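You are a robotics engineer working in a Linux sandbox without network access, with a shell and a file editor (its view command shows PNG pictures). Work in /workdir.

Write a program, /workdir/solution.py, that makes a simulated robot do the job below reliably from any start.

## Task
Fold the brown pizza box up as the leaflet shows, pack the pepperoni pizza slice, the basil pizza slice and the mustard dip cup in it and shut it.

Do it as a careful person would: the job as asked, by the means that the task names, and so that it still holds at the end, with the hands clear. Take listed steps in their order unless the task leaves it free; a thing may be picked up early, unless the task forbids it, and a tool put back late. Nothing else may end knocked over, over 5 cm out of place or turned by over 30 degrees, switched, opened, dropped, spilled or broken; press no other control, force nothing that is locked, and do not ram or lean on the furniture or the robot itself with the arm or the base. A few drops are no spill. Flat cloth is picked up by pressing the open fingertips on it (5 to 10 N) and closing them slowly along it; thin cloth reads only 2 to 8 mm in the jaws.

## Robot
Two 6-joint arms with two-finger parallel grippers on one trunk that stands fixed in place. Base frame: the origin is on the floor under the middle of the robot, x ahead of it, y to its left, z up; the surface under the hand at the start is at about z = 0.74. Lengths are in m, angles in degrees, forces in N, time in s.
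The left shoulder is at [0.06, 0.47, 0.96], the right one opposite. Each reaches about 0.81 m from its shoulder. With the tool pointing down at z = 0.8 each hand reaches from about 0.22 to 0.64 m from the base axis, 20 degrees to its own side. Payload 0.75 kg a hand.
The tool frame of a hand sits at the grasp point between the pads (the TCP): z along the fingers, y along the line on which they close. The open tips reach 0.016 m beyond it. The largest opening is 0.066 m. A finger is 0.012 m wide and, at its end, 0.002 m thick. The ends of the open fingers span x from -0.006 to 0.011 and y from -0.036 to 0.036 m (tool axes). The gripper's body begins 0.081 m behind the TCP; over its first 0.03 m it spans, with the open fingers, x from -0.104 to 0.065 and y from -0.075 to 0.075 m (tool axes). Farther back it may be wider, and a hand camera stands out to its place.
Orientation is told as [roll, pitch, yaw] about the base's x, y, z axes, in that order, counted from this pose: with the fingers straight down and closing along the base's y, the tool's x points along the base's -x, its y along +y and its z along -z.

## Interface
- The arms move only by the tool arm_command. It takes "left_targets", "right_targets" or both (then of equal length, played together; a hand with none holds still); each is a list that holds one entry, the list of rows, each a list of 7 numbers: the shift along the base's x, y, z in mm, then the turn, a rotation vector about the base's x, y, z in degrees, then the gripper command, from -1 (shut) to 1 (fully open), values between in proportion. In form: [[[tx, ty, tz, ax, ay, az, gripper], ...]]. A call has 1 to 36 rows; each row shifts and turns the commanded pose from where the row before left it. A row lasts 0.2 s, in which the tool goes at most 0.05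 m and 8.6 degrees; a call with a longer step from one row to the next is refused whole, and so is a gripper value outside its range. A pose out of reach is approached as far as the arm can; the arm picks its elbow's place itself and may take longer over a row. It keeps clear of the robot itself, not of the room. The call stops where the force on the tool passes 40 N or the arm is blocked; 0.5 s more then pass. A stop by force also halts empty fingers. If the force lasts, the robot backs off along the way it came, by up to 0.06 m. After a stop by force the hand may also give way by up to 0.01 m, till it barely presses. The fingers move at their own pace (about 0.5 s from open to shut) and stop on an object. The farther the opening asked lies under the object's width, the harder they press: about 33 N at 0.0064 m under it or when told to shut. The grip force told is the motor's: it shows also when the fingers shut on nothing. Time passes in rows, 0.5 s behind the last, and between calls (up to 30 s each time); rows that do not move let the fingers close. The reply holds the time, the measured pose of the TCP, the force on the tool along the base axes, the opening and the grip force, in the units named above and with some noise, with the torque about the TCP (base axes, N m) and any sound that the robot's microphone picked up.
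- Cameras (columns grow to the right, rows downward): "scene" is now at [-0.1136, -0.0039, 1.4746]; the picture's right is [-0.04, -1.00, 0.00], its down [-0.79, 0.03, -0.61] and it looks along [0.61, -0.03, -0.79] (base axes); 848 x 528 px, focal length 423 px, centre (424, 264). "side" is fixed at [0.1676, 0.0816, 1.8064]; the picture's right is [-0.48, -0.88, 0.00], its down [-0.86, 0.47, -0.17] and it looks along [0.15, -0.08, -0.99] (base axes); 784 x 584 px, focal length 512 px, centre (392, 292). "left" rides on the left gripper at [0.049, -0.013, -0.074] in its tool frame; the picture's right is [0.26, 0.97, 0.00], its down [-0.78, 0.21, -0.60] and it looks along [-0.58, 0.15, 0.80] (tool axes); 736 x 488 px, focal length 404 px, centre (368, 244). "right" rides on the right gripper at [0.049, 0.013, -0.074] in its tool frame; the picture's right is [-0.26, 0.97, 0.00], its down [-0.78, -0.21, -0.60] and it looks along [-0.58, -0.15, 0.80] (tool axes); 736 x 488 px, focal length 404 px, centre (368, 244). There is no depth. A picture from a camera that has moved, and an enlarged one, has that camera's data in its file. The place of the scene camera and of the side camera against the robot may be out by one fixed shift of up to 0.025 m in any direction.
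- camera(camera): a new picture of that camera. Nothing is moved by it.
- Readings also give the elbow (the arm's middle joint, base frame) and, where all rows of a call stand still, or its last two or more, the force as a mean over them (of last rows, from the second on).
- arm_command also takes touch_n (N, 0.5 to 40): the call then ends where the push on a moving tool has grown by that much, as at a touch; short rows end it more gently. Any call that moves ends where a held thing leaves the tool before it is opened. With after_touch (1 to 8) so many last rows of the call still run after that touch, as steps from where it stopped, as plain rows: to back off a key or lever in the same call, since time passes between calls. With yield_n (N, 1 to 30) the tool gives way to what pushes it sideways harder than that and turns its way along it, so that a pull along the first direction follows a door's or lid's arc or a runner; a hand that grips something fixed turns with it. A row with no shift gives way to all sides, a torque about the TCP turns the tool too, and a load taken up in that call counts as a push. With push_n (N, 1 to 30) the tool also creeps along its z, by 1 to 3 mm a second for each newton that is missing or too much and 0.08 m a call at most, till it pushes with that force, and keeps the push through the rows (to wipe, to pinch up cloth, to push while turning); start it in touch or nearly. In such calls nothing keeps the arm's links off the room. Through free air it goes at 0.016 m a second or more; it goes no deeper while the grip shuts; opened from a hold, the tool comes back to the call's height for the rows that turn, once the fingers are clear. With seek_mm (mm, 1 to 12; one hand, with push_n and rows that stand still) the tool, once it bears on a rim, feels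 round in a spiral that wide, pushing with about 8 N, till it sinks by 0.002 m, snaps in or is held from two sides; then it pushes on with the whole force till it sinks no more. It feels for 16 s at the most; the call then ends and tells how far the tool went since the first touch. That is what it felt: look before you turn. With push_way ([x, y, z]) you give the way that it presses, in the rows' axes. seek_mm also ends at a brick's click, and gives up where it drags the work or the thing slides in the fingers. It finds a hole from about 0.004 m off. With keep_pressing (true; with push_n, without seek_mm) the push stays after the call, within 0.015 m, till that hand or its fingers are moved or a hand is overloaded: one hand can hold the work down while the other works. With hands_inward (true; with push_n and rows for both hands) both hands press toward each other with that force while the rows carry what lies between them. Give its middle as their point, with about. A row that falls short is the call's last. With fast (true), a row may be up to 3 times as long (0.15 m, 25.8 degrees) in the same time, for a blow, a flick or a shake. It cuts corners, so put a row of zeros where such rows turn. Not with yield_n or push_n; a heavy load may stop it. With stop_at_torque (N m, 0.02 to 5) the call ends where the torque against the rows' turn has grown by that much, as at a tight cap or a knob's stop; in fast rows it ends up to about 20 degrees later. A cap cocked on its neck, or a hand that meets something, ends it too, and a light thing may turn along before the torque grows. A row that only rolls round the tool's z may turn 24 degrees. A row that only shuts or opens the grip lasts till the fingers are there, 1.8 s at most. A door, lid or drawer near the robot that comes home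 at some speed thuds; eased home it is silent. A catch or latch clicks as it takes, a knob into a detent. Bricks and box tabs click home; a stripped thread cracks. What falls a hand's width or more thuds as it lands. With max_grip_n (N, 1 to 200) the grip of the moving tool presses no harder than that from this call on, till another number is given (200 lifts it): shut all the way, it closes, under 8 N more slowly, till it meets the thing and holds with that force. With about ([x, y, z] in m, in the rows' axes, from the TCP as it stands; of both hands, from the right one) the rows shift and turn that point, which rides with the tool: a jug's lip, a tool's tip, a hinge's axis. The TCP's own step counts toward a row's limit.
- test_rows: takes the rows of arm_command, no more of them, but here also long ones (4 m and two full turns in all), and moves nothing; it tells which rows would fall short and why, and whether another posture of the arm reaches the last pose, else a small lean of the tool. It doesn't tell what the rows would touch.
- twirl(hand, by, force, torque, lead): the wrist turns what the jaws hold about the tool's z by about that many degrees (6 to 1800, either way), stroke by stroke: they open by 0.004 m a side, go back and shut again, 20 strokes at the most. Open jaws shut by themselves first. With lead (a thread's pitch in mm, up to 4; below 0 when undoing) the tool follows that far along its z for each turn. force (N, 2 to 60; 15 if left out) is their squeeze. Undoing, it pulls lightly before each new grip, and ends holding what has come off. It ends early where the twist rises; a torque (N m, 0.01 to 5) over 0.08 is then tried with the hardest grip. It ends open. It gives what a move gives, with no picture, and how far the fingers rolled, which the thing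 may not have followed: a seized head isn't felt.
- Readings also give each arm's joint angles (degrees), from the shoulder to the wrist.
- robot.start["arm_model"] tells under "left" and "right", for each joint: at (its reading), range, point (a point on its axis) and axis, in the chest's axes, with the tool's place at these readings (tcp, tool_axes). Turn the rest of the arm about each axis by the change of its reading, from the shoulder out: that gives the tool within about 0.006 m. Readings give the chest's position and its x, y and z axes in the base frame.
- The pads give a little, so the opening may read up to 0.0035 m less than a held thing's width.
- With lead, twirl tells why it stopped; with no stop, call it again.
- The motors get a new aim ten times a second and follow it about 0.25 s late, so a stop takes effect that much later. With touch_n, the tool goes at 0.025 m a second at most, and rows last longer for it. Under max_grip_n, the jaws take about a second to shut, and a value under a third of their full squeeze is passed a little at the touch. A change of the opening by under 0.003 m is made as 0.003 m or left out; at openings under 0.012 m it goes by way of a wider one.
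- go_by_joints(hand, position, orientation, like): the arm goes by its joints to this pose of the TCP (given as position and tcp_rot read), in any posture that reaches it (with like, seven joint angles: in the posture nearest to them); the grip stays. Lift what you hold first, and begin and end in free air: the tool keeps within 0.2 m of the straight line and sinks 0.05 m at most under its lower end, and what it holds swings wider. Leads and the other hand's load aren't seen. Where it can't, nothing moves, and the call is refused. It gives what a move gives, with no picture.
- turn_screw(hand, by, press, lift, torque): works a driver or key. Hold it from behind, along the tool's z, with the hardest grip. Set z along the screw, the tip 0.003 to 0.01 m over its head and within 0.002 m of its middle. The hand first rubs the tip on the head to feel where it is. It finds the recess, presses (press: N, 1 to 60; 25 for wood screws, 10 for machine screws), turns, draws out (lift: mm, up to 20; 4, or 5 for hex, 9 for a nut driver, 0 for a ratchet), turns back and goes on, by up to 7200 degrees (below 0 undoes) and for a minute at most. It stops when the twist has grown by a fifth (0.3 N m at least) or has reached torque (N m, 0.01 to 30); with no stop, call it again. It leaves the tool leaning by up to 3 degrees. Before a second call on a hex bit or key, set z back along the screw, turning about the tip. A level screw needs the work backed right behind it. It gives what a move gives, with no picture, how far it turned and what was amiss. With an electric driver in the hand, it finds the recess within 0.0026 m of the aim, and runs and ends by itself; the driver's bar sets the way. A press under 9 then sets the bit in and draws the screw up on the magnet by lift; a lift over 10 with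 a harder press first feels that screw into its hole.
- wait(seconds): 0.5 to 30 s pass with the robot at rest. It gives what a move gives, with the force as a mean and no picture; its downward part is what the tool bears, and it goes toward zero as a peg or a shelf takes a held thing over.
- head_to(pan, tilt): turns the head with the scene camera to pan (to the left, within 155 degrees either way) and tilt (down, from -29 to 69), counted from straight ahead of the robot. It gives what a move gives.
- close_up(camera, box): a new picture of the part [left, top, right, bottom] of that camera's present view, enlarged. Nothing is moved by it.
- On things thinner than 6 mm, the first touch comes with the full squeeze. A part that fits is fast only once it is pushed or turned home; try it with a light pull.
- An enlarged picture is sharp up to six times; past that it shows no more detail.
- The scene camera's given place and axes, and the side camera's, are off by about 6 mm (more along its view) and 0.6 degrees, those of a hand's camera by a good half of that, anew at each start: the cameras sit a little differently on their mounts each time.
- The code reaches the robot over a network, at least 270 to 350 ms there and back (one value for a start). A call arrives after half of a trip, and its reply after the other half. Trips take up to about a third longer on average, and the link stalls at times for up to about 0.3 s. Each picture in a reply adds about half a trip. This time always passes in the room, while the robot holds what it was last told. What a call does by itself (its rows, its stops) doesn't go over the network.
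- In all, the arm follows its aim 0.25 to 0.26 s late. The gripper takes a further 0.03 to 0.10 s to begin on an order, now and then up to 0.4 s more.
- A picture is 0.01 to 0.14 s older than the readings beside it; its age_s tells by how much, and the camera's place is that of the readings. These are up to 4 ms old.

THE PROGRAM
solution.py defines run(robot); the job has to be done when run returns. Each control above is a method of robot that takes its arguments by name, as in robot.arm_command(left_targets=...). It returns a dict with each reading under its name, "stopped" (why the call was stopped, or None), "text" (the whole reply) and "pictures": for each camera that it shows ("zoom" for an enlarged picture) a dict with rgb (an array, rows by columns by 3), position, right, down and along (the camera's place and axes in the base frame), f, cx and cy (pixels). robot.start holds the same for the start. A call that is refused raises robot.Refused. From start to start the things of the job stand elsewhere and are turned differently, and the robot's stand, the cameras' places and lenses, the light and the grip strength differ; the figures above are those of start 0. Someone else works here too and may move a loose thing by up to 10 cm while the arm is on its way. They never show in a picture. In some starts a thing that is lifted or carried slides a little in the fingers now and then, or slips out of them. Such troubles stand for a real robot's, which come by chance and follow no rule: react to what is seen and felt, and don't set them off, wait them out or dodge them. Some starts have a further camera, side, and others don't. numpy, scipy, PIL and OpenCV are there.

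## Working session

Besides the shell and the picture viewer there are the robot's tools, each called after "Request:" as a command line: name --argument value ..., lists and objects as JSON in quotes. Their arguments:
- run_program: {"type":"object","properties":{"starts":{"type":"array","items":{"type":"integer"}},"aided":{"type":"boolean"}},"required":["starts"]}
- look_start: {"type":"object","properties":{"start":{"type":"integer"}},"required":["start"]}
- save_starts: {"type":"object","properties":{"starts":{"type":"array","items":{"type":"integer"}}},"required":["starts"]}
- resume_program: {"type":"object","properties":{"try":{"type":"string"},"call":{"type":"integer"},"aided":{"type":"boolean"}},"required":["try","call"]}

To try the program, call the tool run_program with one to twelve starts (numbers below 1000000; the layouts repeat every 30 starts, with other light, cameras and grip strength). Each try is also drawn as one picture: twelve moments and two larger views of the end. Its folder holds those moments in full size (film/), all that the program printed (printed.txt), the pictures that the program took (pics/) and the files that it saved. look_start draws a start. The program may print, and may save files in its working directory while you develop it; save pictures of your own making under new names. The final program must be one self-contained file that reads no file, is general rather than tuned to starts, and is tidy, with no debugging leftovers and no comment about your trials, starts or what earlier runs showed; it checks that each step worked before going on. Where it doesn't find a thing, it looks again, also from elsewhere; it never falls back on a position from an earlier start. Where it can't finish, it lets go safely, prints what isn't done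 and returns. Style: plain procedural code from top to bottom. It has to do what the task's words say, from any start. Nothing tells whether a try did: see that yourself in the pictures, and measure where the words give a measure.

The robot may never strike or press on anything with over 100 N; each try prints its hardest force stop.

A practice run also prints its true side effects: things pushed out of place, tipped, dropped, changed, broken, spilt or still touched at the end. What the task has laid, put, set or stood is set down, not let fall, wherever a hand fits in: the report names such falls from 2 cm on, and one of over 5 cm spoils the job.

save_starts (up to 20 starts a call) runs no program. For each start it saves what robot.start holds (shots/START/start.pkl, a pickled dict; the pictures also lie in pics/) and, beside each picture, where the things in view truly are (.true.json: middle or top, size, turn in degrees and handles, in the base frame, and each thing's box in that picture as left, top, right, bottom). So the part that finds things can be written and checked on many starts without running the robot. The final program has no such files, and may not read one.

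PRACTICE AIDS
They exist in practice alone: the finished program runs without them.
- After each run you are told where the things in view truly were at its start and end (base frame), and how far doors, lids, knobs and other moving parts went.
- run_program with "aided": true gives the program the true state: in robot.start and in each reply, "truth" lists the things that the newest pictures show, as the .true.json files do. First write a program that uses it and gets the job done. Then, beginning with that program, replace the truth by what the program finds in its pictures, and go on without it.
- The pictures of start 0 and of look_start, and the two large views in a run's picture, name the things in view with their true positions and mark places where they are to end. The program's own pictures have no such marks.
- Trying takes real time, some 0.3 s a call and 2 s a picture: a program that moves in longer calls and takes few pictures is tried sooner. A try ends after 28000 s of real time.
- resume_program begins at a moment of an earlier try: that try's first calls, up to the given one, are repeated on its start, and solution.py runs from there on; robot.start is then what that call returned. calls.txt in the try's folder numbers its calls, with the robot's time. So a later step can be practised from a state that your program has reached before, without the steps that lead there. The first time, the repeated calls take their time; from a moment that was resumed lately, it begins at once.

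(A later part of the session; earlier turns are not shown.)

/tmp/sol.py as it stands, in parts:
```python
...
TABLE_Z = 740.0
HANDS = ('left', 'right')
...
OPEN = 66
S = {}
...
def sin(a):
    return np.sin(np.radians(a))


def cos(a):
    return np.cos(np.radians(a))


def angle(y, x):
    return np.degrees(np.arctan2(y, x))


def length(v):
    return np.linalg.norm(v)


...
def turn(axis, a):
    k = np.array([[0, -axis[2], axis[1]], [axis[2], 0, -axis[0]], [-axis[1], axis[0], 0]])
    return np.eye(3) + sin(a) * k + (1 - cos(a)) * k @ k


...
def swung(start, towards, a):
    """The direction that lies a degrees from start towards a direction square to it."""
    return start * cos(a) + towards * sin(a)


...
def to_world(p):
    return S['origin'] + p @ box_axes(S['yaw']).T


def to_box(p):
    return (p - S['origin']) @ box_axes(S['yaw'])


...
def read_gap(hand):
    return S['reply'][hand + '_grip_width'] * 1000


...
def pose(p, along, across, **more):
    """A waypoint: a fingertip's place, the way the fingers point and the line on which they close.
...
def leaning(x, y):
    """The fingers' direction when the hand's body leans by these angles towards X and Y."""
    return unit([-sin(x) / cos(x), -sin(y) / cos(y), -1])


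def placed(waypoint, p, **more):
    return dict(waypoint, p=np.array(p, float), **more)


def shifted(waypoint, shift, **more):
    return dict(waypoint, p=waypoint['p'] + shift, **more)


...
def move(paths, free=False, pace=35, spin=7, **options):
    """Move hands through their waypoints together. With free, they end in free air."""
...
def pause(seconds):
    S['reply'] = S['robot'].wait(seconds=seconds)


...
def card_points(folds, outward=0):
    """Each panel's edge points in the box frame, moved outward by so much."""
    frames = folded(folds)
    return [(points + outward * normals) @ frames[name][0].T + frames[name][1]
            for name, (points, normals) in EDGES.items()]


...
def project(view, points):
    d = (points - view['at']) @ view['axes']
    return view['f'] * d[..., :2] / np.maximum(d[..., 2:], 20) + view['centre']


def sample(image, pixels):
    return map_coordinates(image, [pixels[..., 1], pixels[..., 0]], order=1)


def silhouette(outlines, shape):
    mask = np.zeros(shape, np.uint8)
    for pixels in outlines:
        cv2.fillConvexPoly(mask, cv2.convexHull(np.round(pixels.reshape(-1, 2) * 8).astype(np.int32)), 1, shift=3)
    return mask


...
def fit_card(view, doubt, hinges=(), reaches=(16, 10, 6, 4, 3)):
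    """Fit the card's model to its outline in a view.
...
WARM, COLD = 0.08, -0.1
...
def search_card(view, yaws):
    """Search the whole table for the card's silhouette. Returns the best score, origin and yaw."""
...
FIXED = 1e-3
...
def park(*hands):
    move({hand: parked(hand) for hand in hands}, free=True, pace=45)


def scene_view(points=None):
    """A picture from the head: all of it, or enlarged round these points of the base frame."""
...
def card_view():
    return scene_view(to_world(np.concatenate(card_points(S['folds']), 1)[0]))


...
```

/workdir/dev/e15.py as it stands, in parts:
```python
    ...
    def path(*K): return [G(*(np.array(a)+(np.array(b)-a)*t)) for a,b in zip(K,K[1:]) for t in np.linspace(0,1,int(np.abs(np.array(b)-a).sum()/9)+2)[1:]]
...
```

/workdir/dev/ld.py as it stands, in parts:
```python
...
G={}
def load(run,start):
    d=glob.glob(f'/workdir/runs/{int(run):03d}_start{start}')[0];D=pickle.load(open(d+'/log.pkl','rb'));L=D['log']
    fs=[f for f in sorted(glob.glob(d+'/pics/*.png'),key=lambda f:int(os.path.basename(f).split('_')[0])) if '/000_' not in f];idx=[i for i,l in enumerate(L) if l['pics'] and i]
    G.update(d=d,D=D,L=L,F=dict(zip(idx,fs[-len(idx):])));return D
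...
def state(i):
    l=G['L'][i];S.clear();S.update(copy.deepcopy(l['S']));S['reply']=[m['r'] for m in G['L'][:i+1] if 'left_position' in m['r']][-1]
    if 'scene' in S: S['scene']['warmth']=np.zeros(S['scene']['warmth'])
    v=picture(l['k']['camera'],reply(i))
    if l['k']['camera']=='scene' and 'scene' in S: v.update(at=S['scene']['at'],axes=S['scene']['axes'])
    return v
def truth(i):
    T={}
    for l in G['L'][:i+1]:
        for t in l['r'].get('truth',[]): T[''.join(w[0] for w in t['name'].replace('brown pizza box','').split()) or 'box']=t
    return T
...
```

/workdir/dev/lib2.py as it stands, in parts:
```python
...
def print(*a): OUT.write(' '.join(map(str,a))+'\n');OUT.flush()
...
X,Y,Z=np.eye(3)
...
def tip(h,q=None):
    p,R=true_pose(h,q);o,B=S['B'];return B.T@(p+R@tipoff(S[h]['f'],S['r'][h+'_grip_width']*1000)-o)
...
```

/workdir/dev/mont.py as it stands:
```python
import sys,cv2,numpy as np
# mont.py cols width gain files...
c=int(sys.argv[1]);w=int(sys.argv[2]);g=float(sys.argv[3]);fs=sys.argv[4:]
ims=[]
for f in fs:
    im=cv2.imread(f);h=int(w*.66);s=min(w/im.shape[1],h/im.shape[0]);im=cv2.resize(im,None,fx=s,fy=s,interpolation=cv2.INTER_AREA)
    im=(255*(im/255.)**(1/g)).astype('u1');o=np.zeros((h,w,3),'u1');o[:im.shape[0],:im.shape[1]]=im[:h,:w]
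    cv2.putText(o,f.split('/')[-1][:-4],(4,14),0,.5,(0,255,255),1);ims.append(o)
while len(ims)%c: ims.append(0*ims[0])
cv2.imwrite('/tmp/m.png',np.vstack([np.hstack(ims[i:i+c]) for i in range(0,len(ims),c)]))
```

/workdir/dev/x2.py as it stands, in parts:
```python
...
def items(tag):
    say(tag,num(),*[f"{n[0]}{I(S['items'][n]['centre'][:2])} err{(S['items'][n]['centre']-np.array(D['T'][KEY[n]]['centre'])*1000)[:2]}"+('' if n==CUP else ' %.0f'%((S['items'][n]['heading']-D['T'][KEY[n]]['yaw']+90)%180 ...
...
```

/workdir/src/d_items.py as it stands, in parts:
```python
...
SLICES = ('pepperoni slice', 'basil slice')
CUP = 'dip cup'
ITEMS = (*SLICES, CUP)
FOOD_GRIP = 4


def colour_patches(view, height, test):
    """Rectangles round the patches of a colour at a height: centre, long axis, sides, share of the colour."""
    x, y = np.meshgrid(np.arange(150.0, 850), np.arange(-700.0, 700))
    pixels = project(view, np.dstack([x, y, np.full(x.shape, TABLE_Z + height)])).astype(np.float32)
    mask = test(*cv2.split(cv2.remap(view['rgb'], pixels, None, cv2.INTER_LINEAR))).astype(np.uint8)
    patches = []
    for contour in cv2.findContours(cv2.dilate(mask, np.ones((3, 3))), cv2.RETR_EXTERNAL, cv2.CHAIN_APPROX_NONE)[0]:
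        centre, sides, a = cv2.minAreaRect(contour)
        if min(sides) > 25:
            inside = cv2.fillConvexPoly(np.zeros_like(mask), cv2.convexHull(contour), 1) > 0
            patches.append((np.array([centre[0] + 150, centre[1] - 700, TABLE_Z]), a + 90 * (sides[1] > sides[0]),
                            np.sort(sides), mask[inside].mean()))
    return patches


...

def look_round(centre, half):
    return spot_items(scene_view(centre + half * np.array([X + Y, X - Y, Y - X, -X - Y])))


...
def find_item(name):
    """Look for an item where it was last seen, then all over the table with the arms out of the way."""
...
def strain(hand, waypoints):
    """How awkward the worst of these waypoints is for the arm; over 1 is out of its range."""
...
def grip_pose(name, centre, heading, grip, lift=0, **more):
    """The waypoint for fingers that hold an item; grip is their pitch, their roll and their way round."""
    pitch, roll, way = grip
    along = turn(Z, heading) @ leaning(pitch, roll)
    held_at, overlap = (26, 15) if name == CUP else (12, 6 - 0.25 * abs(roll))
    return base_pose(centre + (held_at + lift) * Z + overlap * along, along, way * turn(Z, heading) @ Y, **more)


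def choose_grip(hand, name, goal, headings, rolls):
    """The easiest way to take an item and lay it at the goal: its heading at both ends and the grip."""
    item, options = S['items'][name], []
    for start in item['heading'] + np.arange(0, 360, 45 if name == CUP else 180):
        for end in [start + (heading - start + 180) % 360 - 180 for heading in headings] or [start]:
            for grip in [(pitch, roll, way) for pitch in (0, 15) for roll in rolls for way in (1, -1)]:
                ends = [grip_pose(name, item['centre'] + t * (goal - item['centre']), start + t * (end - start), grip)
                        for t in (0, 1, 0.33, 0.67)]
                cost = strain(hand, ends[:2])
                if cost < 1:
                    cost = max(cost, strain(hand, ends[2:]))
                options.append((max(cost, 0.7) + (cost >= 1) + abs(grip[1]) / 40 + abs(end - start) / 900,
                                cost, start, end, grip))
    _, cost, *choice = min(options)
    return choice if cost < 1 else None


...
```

View /tmp/m.png

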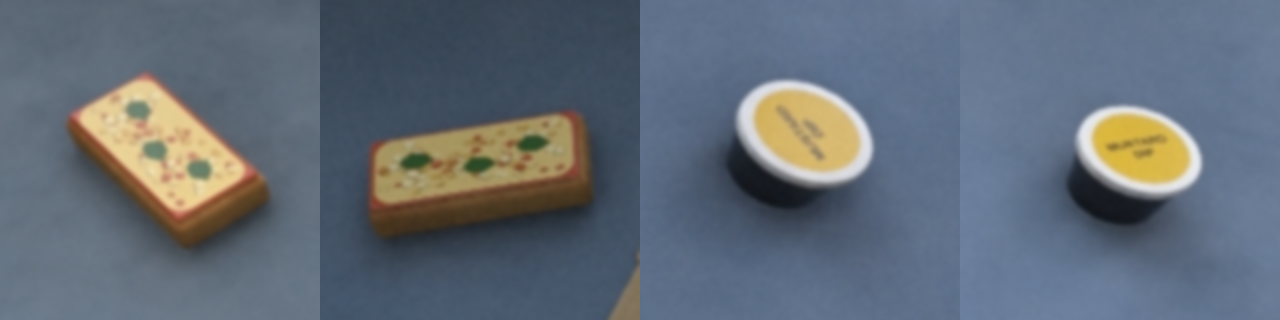

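```bash
cd /workdir; python3 - <<'E'
s=open('src/d_items.py').read()
a=s.index('def colour_patches');b=s.index('def look_round')
s=s[:a]+'''def from_above(view, image, height):
    """An image of the view, redrawn from above at a height with one pixel for each mm."""
    x, y = np.meshgrid(np.arange(150.0, 900), np.arange(-700.0, 700))
    pixels = project(view, np.dstack([x, y, np.full(x.shape, TABLE_Z + height)])).astype(np.float32)
    return cv2.remap(image, pixels, None, cv2.INTER_LINEAR)


def patches(image, levels, size, fill):
    """Patches of a size that stand out at one of the levels: misfit, centre, heading and outline, the best last."""
    found = []
    for level in levels:
        for contour in cv2.findContours((image > level).astype(np.uint8), cv2.RETR_LIST, cv2.CHAIN_APPROX_SIMPLE)[0]:
            centre, sides, a = cv2.minAreaRect(contour)
            misfit, outline = np.abs(np.sort(sides) - size).max(), cv2.convexHull(contour)
            if misfit < 4 and abs(cv2.contourArea(outline) / np.prod(sides) - fill) < 0.06:
                found.append((misfit, np.array([centre[0] + 150, centre[1] - 700, TABLE_Z]),
                              a + 90 * (sides[1] > sides[0]), outline))
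    return sorted(found, key=lambda patch: -patch[0])


def spot_items(view):
    """The items in a view, by the cheese on a slice and by the label inside the cup's white rim."""
    found = {}
    red, green, blue = cv2.split(view['rgb'])
    cheese = from_above(view, green * (view['warmth'] > WARM), 20)
    redness = from_above(view, (red - green) / (red + green + 10), 20)
    for _, centre, heading, outline in patches(cheese, np.geomspace(60, 230, 16), (44, 97), 0.96):
        inside = redness[cv2.fillConvexPoly(np.zeros(cheese.shape, np.uint8), outline, 1) > 0]
        low, middle, high = np.percentile(inside, [4, 35, 80])
        found[SLICES[int(middle - low > high - middle)]] = dict(centre=centre, heading=heading, dbg=(_, low, middle, high, np.sort(cv2.minAreaRect(outline)[1])))
    for _, centre, _, outline in patches(from_above(view, view['warmth'], 29), np.arange(0.1, 0.7, 0.05), (40, 40), 0.79):
        found[CUP] = dict(centre=centre, heading=0.0, dbg=np.sort(cv2.minAreaRect(outline)[1]))
    return found


'''+s[b:]
open('src/d_items.py','w').write(s)
E
cat > dev/it.py <<'E'
import sys,time;sys.path.insert(0,'/workdir/dev')
from ld import *
KEY={'pepperoni slice':'pps','basil slice':'bps','dip cup':'mdc'}
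for run,n in eval(sys.argv[1]):
    load(run,n);E={k:[] for k in KEY};miss=[];t0=time.time();m=0
    for i in sorted(G['F']):
        l=G['L'][i]
        if l['k']['camera']!='scene' or 'items' not in l['S']: continue
        v=state(i);f=spot_items(v);T=truth(i);h,w=v['warmth'].shape;m+=1
        fresh=[''.join(w[0] for w in t['name'].split()) for t in l['r'].get('truth',[])]
        for k,s in KEY.items():
            c=np.array(T[s]['centre'])*1000;p=project(v,c);inview=60<p[0]<w-60 and 60<p[1]<h-60 and c[2]<757 and s in fresh
            if k in f:
                e=np.r_[(f[k]['centre']-c)[:2],0 if k==CUP else (f[k]['heading']-T[s]['yaw']+90)%180-90]
                if length(e)>20: print('  WRONG',i,k,f[k],c)
                elif c[2]<757: E[k].append(np.r_[e,np.hstack(f[k].get('dbg',[0]))])
            elif inview: miss.append((i,k[0]))
    print(n,'miss',miss,'%.2f s'%((time.time()-t0)/m))
    for k in E:
        if E[k]: print('   ',k[0],len(E[k]),np.mean(E[k],0),'sd',np.std(E[k],0)[:3])
E
python3 dev/it.py "[(54,n) for n in (1,5,7,8,10,13)]"
```

```text
  WRONG 115 dip cup {'centre': array([500.54, 103.8 , 740.  ]), 'heading': 0.0, 'dbg': array([38.55, 42.12])} [ 511. -498.  754.]
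  WRONG 117 dip cup {'centre': array([499.19,  96.04, 740.  ]), 'heading': 0.0, 'dbg': array([38.55, 40.77])} [ 511. -498.  754.]
1 miss [(76, 'p'), (77, 'p'), (92, 'p'), (97, 'p'), (104, 'p'), (115, 'p')] 0.16 s
    p 12 [-7.39 -1.48  0.05  0.95  0.03  0.06  0.28 43.75 96.21] sd [1.02 1.02 0.14]
    b 18 [-7.37 -1.66  0.03  0.62 -0.2   0.04  0.09 44.43 96.49] sd [0.45 0.33 0.31]
    d 12 [-6.79  1.21  0.   39.93 40.04] sd [0.34 0.27 0.  ]
  WRONG 109 basil slice {'centre': array([367.36, 196.37, 740.  ]), 'heading': 4.398705005645752, 'dbg': (np.float64(1.9384918212890625), np.float64(0.07450819730758668), np.float64(0.07797031812369823), np.float64(0.08112200498580932), array([43.18, 98.94]))} [388. 404. 750.]
5 miss [(56, 'b'), (69, 'p'), (70, 'p'), (89, 'p'), (94, 'p'), (96, 'p'), (107, 'p')] 0.15 s
    p 9 [-4.65 -5.9  -0.6   0.29  0.    0.04  0.26 44.11 96.79] sd [0.6  0.77 0.28]
    b 16 [-5.54 -6.22 -0.48  0.35 -0.14  0.02  0.07 43.9  96.97] sd [0.72 0.81 0.15]
    d 10 [-13.8  -4.    0.   40.   40. ] sd [0.4 1.  0. ]
7 miss [] 0.15 s
    p 7 [-1.    0.66  0.24  0.27  0.04  0.06  0.25 44.08 96.85] sd [0.18 0.61 0.07]
    b 4 [-0.69  1.97  0.63  0.16 -0.12  0.04  0.08 43.97 97.12] sd [0.17 0.52 0.19]
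    d 7 [ 4.64  2.86  0.   39.9  39.9 ] sd [0.44 0.23 0.  ]
8 miss [(69, 'p'), (70, 'p'), (109, 'p'), (114, 'p'), (116, 'p'), (127, 'p')] 0.15 s
    p 17 [-2.61 -3.05  0.34  0.28  0.04  0.06  0.19 43.84 97.  ] sd [2.19 0.92 0.28]
    b 20 [-1.08 -3.15  0.32  0.43 -0.14  0.05  0.09 44.13 97.03] sd [0.4  0.44 0.22]
    d 14 [ 0.3  -0.45  0.   39.7  39.85] sd [0.34 0.39 0.  ]
10 miss [] 0.15 s
    p 8 [ 3.86 -1.97  0.06  0.54  0.06  0.08  0.28 43.51 96.57] sd [0.71 0.11 0.1 ]
    b 10 [ 2.55 -2.96  0.12  0.27 -0.06  0.05  0.09 44.27 97.05] sd [0.02 0.04 0.03]
    d 5 [-2.  0.  0. 40. 40.] sd [0. 0. 0.]
13 miss [(60, 'p'), (74, 'p'), (77, 'p')] 0.14 s
    p 14 [-2.   -3.16 -0.38  0.57  0.02  0.04  0.27 43.66 96.48] sd [0.26 0.34 0.25]
    b 20 [-2.51 -3.03  0.08  0.24 -0.08  0.02  0.05 44.16 96.98] sd [0.37 0.16 0.38]
    d 12 [-4.83 -0.75  0.   39.88 39.88] sd [0.24 0.38 0.  ]
```

```bash
cd /workdir; python3 - <<'E'
s=open('src/d_items.py').read()
a=s.index('def spot_items');b=s.index('def look_round')
s=s[:a]+'''def spot_items(view):
    """The items in a view, by the cheese on a slice and by the label inside the cup's white rim."""
    found = {}
    red, green, blue = cv2.split(view['rgb'])
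    cheese = from_above(view, green * (view['warmth'] > WARM), 20)
    redness = from_above(view, (red - green) / (red + green + 10), 20)
    for _, centre, heading, outline in patches(cheese, np.geomspace(60, 230, 16), (44, 97), 0.96):
        inside = cv2.fillConvexPoly(np.zeros(cheese.shape, np.uint8), outline, 1) > 0
        low, middle, high = np.percentile(redness[inside], [4, 35, 85])
        if high - low > 0.08:
            found[SLICES[int(middle - low > high - middle)]] = dict(centre=centre, heading=heading)
    ring = np.array([swung(X, Y, a) for a in range(0, 360, 30)])
    for _, centre, _, _ in patches(from_above(view, view['warmth'], 29), np.arange(0.1, 0.7, 0.05), (40, 40), 0.79):
        label, rim = (sample(blue, project(view, centre + 29 * Z + radius * ring)) for radius in (14, 23))
        if np.percentile(rim, 20) > 1.3 * np.median(label):
            found[CUP] = dict(centre=centre, heading=0.0)
    return found


'''+s[b:]
a=s.index('def choose_grip')
s=s[:a]+'''def choose_grip(hand, name, goal, headings, pitches, rolls):
    """The easiest way to take an item and lay it at the goal: its heading at both ends and the grip."""
    item, options = S['items'][name], []
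    for pitch, roll in sorted(((p, r) for p in pitches for r in rolls), key=lambda g: g[0] + 3 * abs(g[1])):
        for start in item['heading'] + np.arange(0, 360, 45 if name == CUP else 180):
            for end in [start + (heading - start + 180) % 360 - 180 for heading in headings] or [start]:
                for grip in ((pitch, roll, 1), (pitch, roll, -1)):
                    way = [grip_pose(name, item['centre'] + t * (goal - item['centre']), start + t * (end - start),
                                     grip, CARRY_HEIGHT * t) for t in (0, 1, 0.33, 0.67)]
                    if strain(hand, way[:2]) < 1:
                        options.append((max(0.75, strain(hand, way)) + abs(end - start) / 900, start, end, grip))
        if options and min(options)[0] < 0.9:
            break
    if not options or min(options)[0] > 1.2:
        raise RuntimeError(f'the {name} is out of reach')
    return min(options)[1:]


def holds_item(hand):
    return 40 < read_gap(hand) < 58


def pick_up(hand, name, goal, *choices):
    """Come over an item, look at it once more and close on it. Returns its heading at the goal and the grip."""
    centre = S['items'][name]['centre']
    start, end, grip = choose_grip(hand, name, goal, *choices)
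    move({hand: grip_pose(name, centre, start, grip, 75, gap=OPEN)}, free=True)
    item = find_item(name)
    twist = 0 if name == CUP else (item['heading'] - start + 90) % 180 - 90
    if length(item['centre'] - centre) > 6 or abs(twist) > 6:
        raise RuntimeError(f'the {name} has moved')
    over, near, down, up = (grip_pose(name, item['centre'], start + twist, grip, lift)
                            for lift in (75, 32, 0, CARRY_HEIGHT))
    move({hand: [over, dict(near, pace=20)]}, free=True)
    move({hand: [dict(near, rows=2), dict(down, pace=10)]}, free=True)
    move({hand: [down, dict(gap=0), dict(rows=4)]}, max_grip_n=FOOD_GRIP)
    carry(hand, name, [dict(up, pace=15)])
    return end, grip


def carry(hand, name, waypoints, **options):
    move({hand: waypoints}, free=True, **options)
    if not holds_item(hand):
        raise RuntimeError(f'the {name} is not in the fingers')


def set_down(hand, name, goal, heading, grip, gap=OPEN):
    """Lower the held item, open the jaws and draw the fingers out."""
    near, down = (grip_pose(name, goal, heading, grip, lift) for lift in (8, 0))
    carry(hand, name, [dict(near, pace=15)])
    move({hand: [near, dict(down, pace=5), dict(rows=1), dict(gap=gap, rows=3)]})
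    move({hand: dict(shift=-80 * down['axes'][:, 2], pace=20)}, free=True)


def shift_item(hand, name, goal):
    """Move an item to a place on the table or on the flat card."""
    heading, grip = pick_up(hand, name, goal, [], (0, 15, 30, 45), (0, 8, -8, 15, -15))
    carry(hand, name, [grip_pose(name, goal, heading, grip, CARRY_HEIGHT)])
    set_down(hand, name, goal, heading, grip)
    park(hand)
    S['items'][name]['centre'] = goal * [1, 1, 0] + TABLE_Z * Z
'''
s=s.replace("FOOD_GRIP = 4\n","FOOD_GRIP = 4\nCARRY_HEIGHT = 36\n")
open('src/d_items.py','w').write(s)
E
python3 dev/it.py "[(54,n) for n in (1,5,7,8,10,13)]" | grep -v '^    '
cat > src/e_box.py <<'E'
# ---------------------------------------------------------------- keeping track of the box, holding and moving it

def card_mask(view, folds):
    return silhouette([project(view, to_world(points)) for points in card_points(folds)], view['warmth'].shape) > 0


def scan_fold(view, name):
    """Set a fold to the angle whose silhouette covers most card and least table, or else keep it."""
    evidence = (view['warmth'] > WARM).astype(int) - (view['warmth'] < COLD)
    scores = {a: evidence[card_mask(view, dict(S['folds'], **{name: a}))].sum() - 3 * abs(a - S['folds'][name])
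              for a in [S['folds'][name], *range(0, 110, 5)]}
    S['folds'][name] = max(scores, key=scores.get)


def locate(*hinges):
    """Measure where the box lies and how far the named panels stand. Returns how far it has moved."""
    before = to_world(-100 * Y), to_world(100 * Y)
    for attempt in range(3):
        view = card_view()
        for scanned in (False, True):
            for name in hinges if scanned else ():
                scan_fold(view, name)
            x, _, count = fit_card(view, [10, 10, FIXED, FIXED, FIXED, 3] + [8] * len(hinges), hinges)
            S['origin'], S['yaw'] = S['origin'] + x[:3] * [1, 1, 0], S['yaw'] + x[5]
            S['folds'].update({name: S['folds'][name] + a for name, a in zip(hinges, x[6:])})
        if count > 50 and (view['warmth'][card_mask(view, S['folds'])] < COLD).mean() < 0.05:
            return max(length(to_world(-100 * Y) - before[0]), length(to_world(100 * Y) - before[1]))
        if attempt == 1:
            let_go()
        _, S['origin'], S['yaw'] = search_card(scene_view(), S['yaw'] + np.arange(-45, 46, 3))
    raise RuntimeError('the box was not found')


def grounded(waypoint):
    """The waypoint raised so that the fingertip's lower corner lies at its height."""
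    return shifted(waypoint, 6 * abs(waypoint['axes'][2, 0]) * Z)


def pressing(spot, bearing, lean, way=1):
    """Both open fingertips on the card, with the hand leaning towards a bearing from X."""
    back = swung(X, Y, bearing)
    return grounded(pose([*spot, 3], swung(-Z, -back, lean), way * np.sign(back[1]) * np.cross(back, Z), gap=OPEN))


def press(waypoints, force):
    """Come over the card, see that it hasn't moved, and press it down with each of these hands."""
    move({hand: [shifted(w, 110 * Z), shifted(w, 20 * Z)] for hand, w in waypoints.items()}, free=True)
    if locate() > 10:
        raise RuntimeError('the box has moved')
    move({hand: [shifted(w, 12 * Z), shifted(w, 4 * Z, pace=4), shifted(w, -Z, pace=3),
                 shifted(w, -Z, force=-force * Z, rows=2)] for hand, w in waypoints.items()})


def hold(role, spot, force, way=1):
    """Hold the box's floor down with one hand, so that the other can work."""
    press({S[role]: pressing(spot, 90 if role == 'front hand' else -90, 29, way)}, force)
    S['holder'] = S[role], force
    locate()


def work(hand, waypoints, rows=2, **options):
    """Move a hand by so many rows a waypoint while the holding hand braces against its push."""
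    holder, force = S['holder']
    waypoints = [dict(dict(rows=rows), **waypoint) for waypoint in waypoints]
    braces = [dict(force=w.get('force', Z) * [-0.5, -0.5, 0] - force * Z, rows=w['rows']) for w in waypoints]
    move({hand: waypoints, holder: braces}, pace=99, **options)


def let_go():
    """Ease off, lift both hands clear and park them."""
    S['holder'] = None
    move({hand: [dict(shift=Z, rows=2, gap=max(S[hand]['gap'], 30)),
                 dict(shift=max(0, 130 - tip(hand)[2]) * Z, pace=25)] for hand in HANDS}, free=True)
    park(*HANDS)


def drag(origin, yaw):
    """Slide the box to a nearby place and turn, with a hand on its floor and one on its lid."""
    shift, twist = to_box(origin), (yaw - S['yaw']) * S['mirror']

    def dragged(waypoint, t):
        step = turn(Z, twist * t)
        return dict(waypoint, p=step @ waypoint['p'] + t * shift, axes=step @ waypoint['axes'])

    spots = {S['front hand']: [20] + [120, 170] * int(S['folds']['front ear' in '' or 'far front ear'] < 20),
             S['lid hand']: [-200, -250, -300] * int(S['folds']['back wall'] < 10)}
    waypoints = {}
    for hand, ys in spots.items():
        side = 1 if hand == S['front hand'] else -1
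        options = [pressing((0, y), side * bearing, lean)
                   for lean, bearing in ((12, 90), (25, 90), (25, 125), (36, 125)) for y in ys]
        costs = [max(0.75, strain(hand, [w, dragged(w, 1), shifted(w, 110 * Z)])) for w in options]
        if min(costs, default=1) < 1:
            waypoints[hand] = options[np.argmin(costs)]
    if not waypoints:
        raise RuntimeError('the box is out of reach')
    twist *= len(waypoints) == 2
    press(waypoints, 9)
    paths = {}
    for hand, waypoint in waypoints.items():
        start = placed(waypoint, tip(hand) - Z)
        lead = dragged(start, 1)['p'] - start['p']
        paths[hand] = [dict(dragged(start, t), force=4.5 * lead / max(5, length(lead)) - 9 * Z, rows=4)
                       for t in (0.25, 0.5, 0.75, 1)]
    move(paths)
    ends = {hand: placed(path[-1], tip(hand), rows=2) for hand, path in paths.items()}
    move({hand: [dict(end, force=-9 * Z), dict(end, force=0 * Z)] for hand, end in ends.items()})
    S['origin'], S['yaw'] = origin, S['yaw'] + twist * S['mirror']
    let_go()


def bring(x, y):
    """Bring the box to a place where the hands reach what is to be done; y counts towards the front hand."""
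    goal = np.array([x, y * S['mirror'], TABLE_Z])
    for attempt in range(7):
        locate()
        distance = length(goal - S['origin'])
        if distance < 10 + 2 * attempt and abs(S['yaw']) < 4 + attempt:
            return
        drag(S['origin'] + (goal - S['origin']) * min(1, 110 / distance), S['yaw'] - np.clip(S['yaw'], -30, 30))
    raise RuntimeError('the box could not be moved into place')


E
sed -i "s/S\['folds'\]\['front ear' in '' or 'far front ear'\]/S['folds']['far front ear']/" src/e_box.py
cat > src/f_fold.py <<'E'
# ---------------------------------------------------------------- folding

SIDES = {'near': -1, 'far': 1}
HOME = (370, 15)


def station(side):
    """Where the box has to lie for work on its near or its far side."""
    return (max(385, S['table edge'] + 160), 40) if side == 'near' else (max(345, S['table edge'] + 70), 100)


def astride(out, tilt, edge, lean, skew, way=1):
    """An open hand over a panel's edge, with the outer finger lower than the inner by a tilt.

    The hand leans along the edge and is skewed, so that only a corner of that finger meets the card.
    """
    outward = swung(out, edge, skew)
    across, along = swung(outward, -Z, tilt), swung(-Z, -outward, tilt)
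    sideways = np.cross(across, along)
    return pose(0 * Z, swung(along, -sideways * np.sign(sideways @ edge), lean), way * across, finger=way, gap=OPEN)


def engage(hand, edge, out, grip, push):
    """Set the outer fingertip on the table beside a panel's edge and push it against that edge."""
    down = grounded(placed(grip, edge + 6 * out))
    move({hand: [shifted(down, max(25, min(70, tip(hand)[2])) * Z), shifted(down, 8 * Z)]}, free=True)
    work(hand, [shifted(down, 4 * Z, rows=1), shifted(down, -Z), shifted(down, -Z, force=-5 * Z, rows=1)])
    against = placed(grip, edge + out + min(down['p'][2], tip(hand)[2]) * Z)
    work(hand, [dict(against, force=-6 * out - 3 * Z), dict(against, force=-push * out - (3 + 3 * (out[0] > 0)) * Z)])


def prise(hand, hinge, out, width, grip, push, lift, angles):
    """Raise a flat panel by friction on its cut edge, so that it stays off the table."""
    def arc(a, push=0, lift=0):
        radial = swung(out, Z, a)
        return placed(grip, pivot + width * radial, force=min(a / 13, 1) * lift * swung(Z, -out, a) - push * radial)

    for _ in range(8):
        engage(hand, hinge + width * out, out, grip, push)
        pivot, top = tip(hand) - width * out, angles[-1]
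        work(hand, [arc(a, push, lift) for a in angles], 1)
        if (tip(hand) - arc(top)['p']) @ out > -8:
            work(hand, [arc(top)] + [shifted(arc(top * (1 - t * width / 460)), 14 * t * out) for t in (0.3, 0.6, 1)])
            locate()
            return
        work(hand, [shifted(arc(top), 10 * Z)], 4)
        locate()
    raise RuntimeError('a panel could not be lifted off the table')


def fold_side(side):
    """Fold a side wall well past upright and hold it there, so that it springs back to upright."""
    hand, name, s = S['front hand'], side + ' side', SIDES[side]
    out, tilt, lean = s * X, 7.5 - s / 2, 9 + s
    bring(*station(side))
    hold('lid hand', (-22 * s, -15), 17.5)
    if S['folds'][name] < 10:
        prise(hand, 94 * out + 5 * Y, out, 48, astride(out, tilt, Y, lean, 10, -s), 10.5 - s / 2, 4.5,
              [0, 1, *range(3, 28, 3)])
    grip, hinge = astride(out, tilt + 3, Y, lean, 0, -s), 94 * out + 60 * Y + 1.5 * Z
    engage(hand, 142 * out + 60 * Y, out, grip, 6)

    def arc(a, strength=1):
        upright, overlap = np.interp(a, [70, 85], [0, 1]), np.interp(a, [50, 80, 130], [8, 10, 12])
        p = hinge + (48 - overlap * upright) * swung(out, Z, a) - 1.5 * swung(Z, -out, a)
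        force = strength * np.interp(a, [12, 25, 60], [7, 8, 5.5]) * swung(-out, Z, min(15, 90 - a))
        return placed(grip, p + overlap * (1 - upright) * grip['axes'][:, 2], force=force)

    work(hand, [arc(a) for a in (*range(14, 47, 4), *range(50, 76, 5), *np.linspace(80, 135, 8))], 1)
    for strength in np.arange(1, 4.1, 0.3):
        reached = tip(hand) - hinge
        if angle(reached[2], reached @ out) > 148:
            break
        work(hand, [arc(154, strength)], 1)
    work(hand, [arc(152, strength - 1)], 1)
    pause(12)
    work(hand, [arc(135)] + [arc(130 - 65 * t, 1 - t) for t in np.linspace(0, 1, 6)], 1)
    let_go()
    S['folds'][name] = 87
    locate(name)
    return S['folds'][name] > 75


def pinch_and_bend(hand, approach, bend, seconds, back, retreat, force):
    """Pinch a small panel, bend it along the waypoints, hold it and ease it back. Tells whether it stayed pinched."""
    move({hand: [*approach, dict(bend[0], gap=approach[-1]['gap'], pace=15)]}, free=True)
    move({hand: dict(bend[0], gap=0, rows=3)}, max_grip_n=force)
    move({hand: bend[1:]}, spin=8.4)
    if seconds:
        pause(seconds)
    pinched = read_gap(hand) > 1
    move({hand: back + retreat}, free=True, spin=8.4)
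    let_go()
    return pinched


def fold_ear(side, end):
    """Turn an ear of a side wall in across the box."""
    name, s, e = f'{side} {end} ear', SIDES[side], 1 if end == 'front' else -1
    if end == 'front':
        bring(*(station(side) if side == 'far' else (372, 70)))
        hold('lid hand', (0, -25), 12)
    else:
        bring(*HOME)
        hold('front hand', (0, 25), 12, -1)
    up, inward = swung(s * X, Z, S['folds'][side + ' side']), swung(Z, -s * X, S['folds'][side + ' side'])
    hinge = np.array([94 * s, 95.5 * e, 1.5])
    bend = [pose(hinge + 32 * up + 44 * swung(e * Y, inward, a), -up, swung(-e * inward, Y, a))
            for a in np.linspace(-4, 163, 22)]
    approach = [shifted(bend[0], height * Z - 12 * inward, gap=50, pace=pace) for height, pace in ((45, 35), (0, 15))]
    pinched = pinch_and_bend(S['front hand' if end == 'front' else 'lid hand'], approach, bend, 0, bend[:11:-1],
                             [dict(bend[12], gap=30, rows=2), dict(shift=50 * Z)], 15)
    S['folds'][name] = 86
    locate(name)
    return pinched and S['folds'][name] > 60


def fold_front():
    """Raise the front wall, roll its inner half over the ears and press the tabs home."""
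    hand, hinge = S['front hand'], 99 * Y + 1.5 * Z
    bring(*HOME)
    hold('lid hand', (0, -30), 14)
    if S['folds']['front wall'] < 10:
        prise(hand, 99 * Y, Y, 100.7, astride(Y, 8, X, 3, 6), 8, 2, [0, 1, *range(3, 31, 3)])
    grip = astride(Y, 10, X, 3, 0)
    engage(hand, 197 * Y, Y, grip, 3)

    def arc(a, strength=1):
        upright = np.interp(a, [65, 85], [0, 1])
        p = hinge + (100.7 - 15 * upright) * swung(Y, Z, a) - 1.5 * swung(Z, -Y, a)
        force = strength * np.interp(a, [25, 60], [4, 2.2]) * swung(-Y, Z, min(15, 90 - a))
        return placed(grip, p + 12 * (1 - upright) * grip['axes'][:, 2], force=force, gap=np.interp(a, [50, 90], [OPEN, 30]))

    def between(inner, outer, force=(0, 0)):
        span = np.array([0, *outer]) - [0, *inner]
        return pose([0, *inner], np.cross(span, X), span, finger=-1, gap=length(span) - 2, force=np.array([0, *force]))

    def behind(y, z, force=(0, 0)):
        return between((y, z), (y + 49, z - 34), force)

    work(hand, [arc(a) for a in (*range(9, 46, 4), *range(50, 91, 5))], 1)
    work(hand, [arc(70, 0.5), arc(55, 0.2), arc(40, 0), shifted(arc(40, 0), 12 * Y)])
    move({hand: [dict(shift=10 * Y + 45 * Z), behind(195, 105), behind(192, 58)]}, free=True)
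    work(hand, [behind(99 + 88 * cos(a), 2 + 88 * sin(a), (-1.5, 0.5)) for a in range(45, 91, 5)], 1)
    work(hand, [between((82, 83), (130, 50), (-1, -1)), between((68, 72), (112, 38), (-1, -1.5)),
                between((62, 58), (106, 33), (-1, -2.5)), between((57, 45), (102, 28), (-2, -4)),
                between((57, 29), (101, 20), (-1, -6)), between((65, 16), (101, 14), (-1, -7)),
                between((75, 8), (101, 8), (-1, -6))], 4)
    work(hand, [pose([0, 90, 8], -Z, Y, gap=0, force=-4 * Z)], max_grip_n=200)
    work(hand, [pose([0, 95, 8], -Z, Y, force=-4 * Z, rows=4)]
         + [pose([0, 95, 9], leaning(0, a), Y, force=-3 * Z) for a in (8, 16, 0, -8, 0)], 3)
    work(hand, [pose([0, 95, 9], -Z, Y, gap=30)], 3)
    seat = pose([0, 96, 51], -Z, X, gap=OPEN)
    move({hand: [dict(shift=70 * Z), shifted(seat, 30 * Z), shifted(seat, 8 * Z)]}, free=True)
    move({hand: [shifted(seat, 2 * Z, rows=2), dict(seat, force=-15 * Z, rows=3), dict(rows=3, force=-15 * Z)]})
    move({hand: dict(seat, rows=2)})
    let_go()
    S['folds'].update({'front wall': 90, 'wall top': 90, 'inner wall': 90})
    locate('front wall')
    return S['folds']['front wall'] > 80


def rising(a):
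    """The direction from a hinge of the lid towards the flap, when that part is raised by a."""
    return swung(-Y, Z, a)


def on_lid(wall, lid, distance):
    """The point at a distance from the lid's hinge, with the back wall and the lid folded so far."""
    return -99 * Y + 1.5 * Z + 48 * rising(wall) + distance * rising(wall + lid)


def lid_angles():
    return S['folds']['back wall'], S['folds']['lid']


def fold_back():
    """Raise the back wall with the lid and hold it upright, to break in both creases."""
    hand, width = S['lid hand'], 275.5
    bring(*HOME)
    hold('front hand', (0, 25), 10)
    if S['folds']['back wall'] < 10:
        prise(hand, -99 * Y, -Y, width, astride(-Y, 8, X, 3, 6, -1), 5, 1, [0, 0.3, 0.7, 1.5, 2.5, *range(4, 27, 2)])
        grip = astride(-Y, 20, X, 3, 0, -1)

        def arc(a):
            upright = np.interp(a, [45, 75], [0, 1])
            p = -99 * Y + 1.5 * Z + (width - 18 * upright) * rising(a) - 1.5 * rising(a + 90)
            return placed(grip, p + 14 * (1 - upright) * grip['axes'][:, 2], force=rising(a + 90) + 2 * (1 - upright) * Y)

        move({hand: [dict(shift=-25 * Y), placed(grip, -(111 + width) * Y + 2 * Z)]}, free=True)
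        work(hand, [arc(a) for a in (*range(4, 46, 3), *range(48, 97, 3))], 1)
        pause(10)
        work(hand, [arc(a) for a in range(92, 55, -4)] + [shifted(arc(52), -25 * Y, force=0 * Z, rows=3)], 1)
        move({hand: dict(shift=50 * Z)}, free=True)
        S['folds'].update({'back wall': 31, 'lid': 12})
        locate('back wall', 'lid')
    if S['folds']['back wall'] < 10:
        return False

    def behind(wall, lid, clear=0):
        p = on_lid(wall, lid, 188) + 22 * rising(wall + lid + 4) - (clear + 2) * rising(wall + lid + 90)
        return pose(p, leaning(0, -25), Y, finger=1, gap=30)

    wall, lid = lid_angles()
    way = [behind(wall + (90 - wall) * t, lid + (24 - lid) * t) for t in np.linspace(0.1, 1, 10)]
    way += [behind(90, a) for a in (30, 35, 40)]
    move({hand: [shifted(behind(wall, lid, 30), 40 * Z - 20 * Y), behind(wall, lid, 30), behind(wall, lid, 5)]}, free=True)
    move({hand: way})
    pause(10)
    move({hand: way[:0:-1] + [shifted(way[0], 70 * Z - 10 * Y)]}, free=True)
    let_go()
    S['folds'].update({'back wall': 41, 'lid': 17})
    locate('back wall', 'lid')
    return sum(lid_angles()) > 45


def hold_for_lid():
    bring(*HOME)
    hold('front hand', (0, 25), 17)
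    locate('back wall', 'lid')
    return lid_angles()


def fold_wing(side):
    """Fold one of the lid's wings in."""
    wall, lid = hold_for_lid()
    name, out, up, inward = side + ' wing', SIDES[side] * X, rising(wall + lid), rising(wall + lid + 90)
    hinge = on_lid(wall, lid, 159) + 89.5 * out
    bend = [pose(hinge + 28 * swung(out, inward, a), swung(-up, -swung(out, inward, a), np.interp(a, [50, 130], [0, 35])),
                 swung(inward, -out, a)) for a in np.linspace(0, 150, 21)]
    pinched = pinch_and_bend(S['lid hand'], [shifted(bend[0], d * up, gap=46) for d in (110, 30)], bend, 10, bend[:11:-1],
                             [dict(bend[12], gap=24, rows=2), shifted(bend[12], 100 * up + 15 * inward)], 200)
    S['folds'][name] = 88
    locate('back wall', 'lid', name)
    return pinched and S['folds'][name] > 60


def fold_flap():
    """Fold the lid's front flap in."""
    def sweep(*stages):
        steps = [np.linspace(a, b, int(np.abs(np.subtract(b, a)).sum() / 9) + 2)[1:] for a, b in zip(stages, stages[1:])]
        return [grip(*stage) for stage in np.concatenate(steps)]

    def grip(wall, lid, flap, skew):
        out = rising(wall + lid + flap)
        return pose(on_lid(wall, lid, 188) + 17 * out, swung(-out, X, skew), rising(wall + lid + flap + 90))

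    wall, lid = hold_for_lid()
    start, top = (wall, lid, S['folds']['flap'], 5), (24, 6, 130, 25)
    bend, back = [grip(*start)] + sweep(start, (wall, lid, 60, 20), top), sweep(top, (44, 18, 70, 25))
    retreat = [dict(back[-1], gap=50, rows=2), shifted(back[-1], 50 * rising(132)),
               shifted(bend[0], 110 * rising(wall + lid) + 40 * Z, gap=OPEN)]
    pinched = pinch_and_bend(S['lid hand'], [shifted(bend[0], 70 * rising(sum(start[:3])), gap=60)], bend, 8, back, retreat, 200)
    S['folds'].update({'back wall': 32, 'lid': 16, 'flap': 74})
    locate('back wall', 'lid', 'flap')
    return pinched and S['folds']['flap'] > 55


E
grep -n "def branch" -A8 dev/c1.py | head -3; grep -n "def go" -A32 dev/lib2.py | head -60
```

```text
1 miss [(76, 'p'), (77, 'p'), (92, 'p'), (97, 'p'), (104, 'p'), (115, 'p')] 0.14 s
5 miss [(56, 'b'), (69, 'p'), (70, 'p'), (89, 'p'), (94, 'p'), (96, 'p'), (107, 'p')] 0.14 s
7 miss [] 0.13 s
8 miss [(69, 'p'), (70, 'p'), (109, 'p'), (114, 'p'), (116, 'p'), (127, 'p')] 0.15 s
10 miss [] 0.14 s
13 miss [(60, 'p'), (74, 'p'), (77, 'p')] 0.15 s
60:def branch(h,ws):
61-    o,B=S['B'];best=None
62-    for s in(1,-1):
87:def go(step=35,turn=7,kw={},n=1,free=False,**hands):
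88-    if 'trace' in S: S['trace']={h:[(S[h]['q'],S[h]['g'])] for h in('left','right')}
89-    aims={h:plan(h,[ws] if isinstance(ws,dict) else ws,step,turn,n) for h,ws in hands.items()}
90-    N=max(map(len,aims.values()));i=0
91-    for h in aims: aims[h]+=[aims[h][-1]]*(N-len(aims[h]))
92-    while i<N:
93-        rows={h:[] for h in aims};idx=[]
94-        while i<N:
95-            d={h:steps(S[h]['cmd'],aims[h][i]) for h in aims};m=int(max(max(np.linalg.norm(v[:3])/49,np.linalg.norm(v[3:])/8.5) for v in d.values()))+1
96-            if len(idx)+m>36: break
97-            for h in aims: rows[h]+=[[*map(float,d[h]/m),float(np.clip(aims[h][i][2]/33-1,-1,1))]]*m;S[h]['cmd']=aims[h][i][:2]
98-            idx+=[i]*m;i+=1
99-        r=note(S['robot'].arm_command(**{h+'_targets':[rows[h]] for h in rows},**kw))
100-        if r['stopped'] and 'left the tool' in r['stopped']:
101-            print('  (',r['stopped'][:60]);i=idx[int(r['stopped'].split('row ')[1].split()[0].strip(':'))-1]
102-            for h in('left','right'):
103-                if h not in aims and S[h]['F'].any(): aims[h]=[(*S[h]['cmd'],S[h]['g'])]*N
104-                S[h]['cmd']=reading(h)
105-        elif r['stopped'] or 'out of reach' in r['text']:
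106-            print('STOP',r['stopped']);print(r['text'][-200:]);show('stop',*hands);dump();raise SystemError
107-    for l in r['text'].split('\n'):
108-        if l and not l.startswith(('clock','left_','right_','left joints','right joints','chest','head pan')): print('   TXT',l[:200])
109-    if free:
110-        for h in hands:
111-            if not S[h]['F'].any(): sync(h)
112-    return r
113-def tip(h,q=None):
114-    p,R=true_pose(h,q);o,B=S['B'];return B.T@(p+R@tipoff(S[h]['f'],S['r'][h+'_grip_width']*1000)-o)
115-def I(v): return '('+' '.join('%.0f'%x for x in v)+')'
116-def show(tag,*hs):
117-    r=S['r'];o,B=S['B']
118-    print(tag,'#%d'%(len(LOG)-1+S.get('n0',0)),*[f"{h[0]} {np.round(tip(h),1)} lag{I(tip(h)-tip(h,S[h]['q']))} F{I(B.T@r[h+'_ft_force'])} w{r[h+'_grip_width']*1000:.0f}" for h in hs],ang())
119-def ang():
```

```bash
cd /workdir; cat > dev/lays.py <<'E'
import json,glob,numpy as np
def layout(n):
    T={}
    for f in sorted(glob.glob(f'/workdir/shots/{n}/**/*.true.json',recursive=True)):
        d=json.load(open(f));d=d if isinstance(d,list) else next(v for v in d.values() if isinstance(v,list))
        for t in d: T[''.join(w[0] for w in t['name'].replace('brown pizza box','').split()) or 'box']=t
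    return T
if __name__=='__main__':
  for n in range(20):
    T=layout(n);print(n,*[f"{k}({T[k]['centre'][0]*1000:.0f},{T[k]['centre'][1]*1000:.0f},{T[k].get('yaw',0):.0f})" for k in('box','pps','bps','mdc') if k in T],[k for k in T if k not in('box','pps','bps','mdc')] if n==0 else '')
E
python3 dev/lays.py
```

```text
0 box(387,65,176) pps(351,388,-86) bps(444,413,85) mdc(506,-392,157) ['i', 'rbe', 'bw', 'rlw', 'rs', 'l', 'lbe', 'iw', 'wt', 'fw', 'llw', 'lf']
1 box(459,85,166) pps(437,397,-123) bps(594,357,-77) mdc(518,-459,115) 
2 box(448,121,-179) pps(328,361,17) bps(584,386,-21) mdc(616,-373,-42) 
3 box(444,-94,28) pps(454,358,146) bps(664,381,179) mdc(500,-410,-117) 
4 box(427,38,173) pps(607,314,-76) bps(484,370,163) mdc(521,-404,120) 
5 box(443,88,-174) pps(387,403,167) bps(606,325,-5) mdc(544,-426,-41) 
6 box(437,-44,15) pps(331,443,-89) bps(584,385,105) mdc(440,-454,173) 
7 box(465,116,167) pps(421,442,-107) bps(681,480,-128) mdc(501,-364,20) 
8 box(383,21,171) pps(360,416,42) bps(578,314,153) mdc(405,-421,79) 
9 box(435,95,-179) pps(401,391,125) bps(641,388,27) mdc(394,-335,-127) 
10 box(399,18,165) pps(467,389,-121) bps(630,337,-136) mdc(509,-440,101) 
11 box(449,218,161) pps(383,497,116) bps(623,433,-111) mdc(355,-419,40) 
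12 box(412,76,156) pps(344,397,-96) bps(596,326,-58) mdc(346,-407,28) 
13 box(481,-8,-167) pps(355,390,34) bps(660,299,169) mdc(438,-439,-78) 
14 box(443,121,169) pps(498,504,-166) bps(528,360,162) mdc(533,-383,8) 
15 box(474,101,-172) pps(461,381,99) bps(583,365,161) mdc(467,-448,-68) 
16 box(378,127,-177) pps(421,470,-64) bps(586,380,135) mdc(413,-346,-141) 
17 box(448,91,178) pps(362,402,159) bps(589,346,-129) mdc(467,-462,130) 
18 box(429,35,161) pps(512,310,3) bps(681,401,-68) mdc(541,-357,24) 
19 box(365,142,-172) pps(358,478,-178) bps(506,428,-50) mdc(349,-309,-129) 
```

```bash
cd /workdir; python3 - <<'E'
import sys;sys.path.insert(0,'dev')
from lays import *
print(layout(0)['i'])
for n in range(20):
    T=layout(n);t=T.get('i')
    if t: print(n,[round(v*1000) for v in t['centre']],t.get('yaw'),t.get('size'),'bps',[round(v*1000) for v in T['bps']['centre'][:2]],end=' | ')
E
```

```text
{'name': 'brown pizza box inside', 'top': [0.386, 0.063, 0.743], 'size': [0.161, 0.161], 'yaw': 176.0}Traceback (most recent call last):
  File "<stdin>", line 6, in <module>
KeyError: 'centre'
```

```bash
cd /workdir; python3 dev/mont.py 3 560 1.2 shots/{13,18,4,8,11,3}/pics/*scene.png || ls shots/13 shots/13/*
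```

```text
(no output)
```

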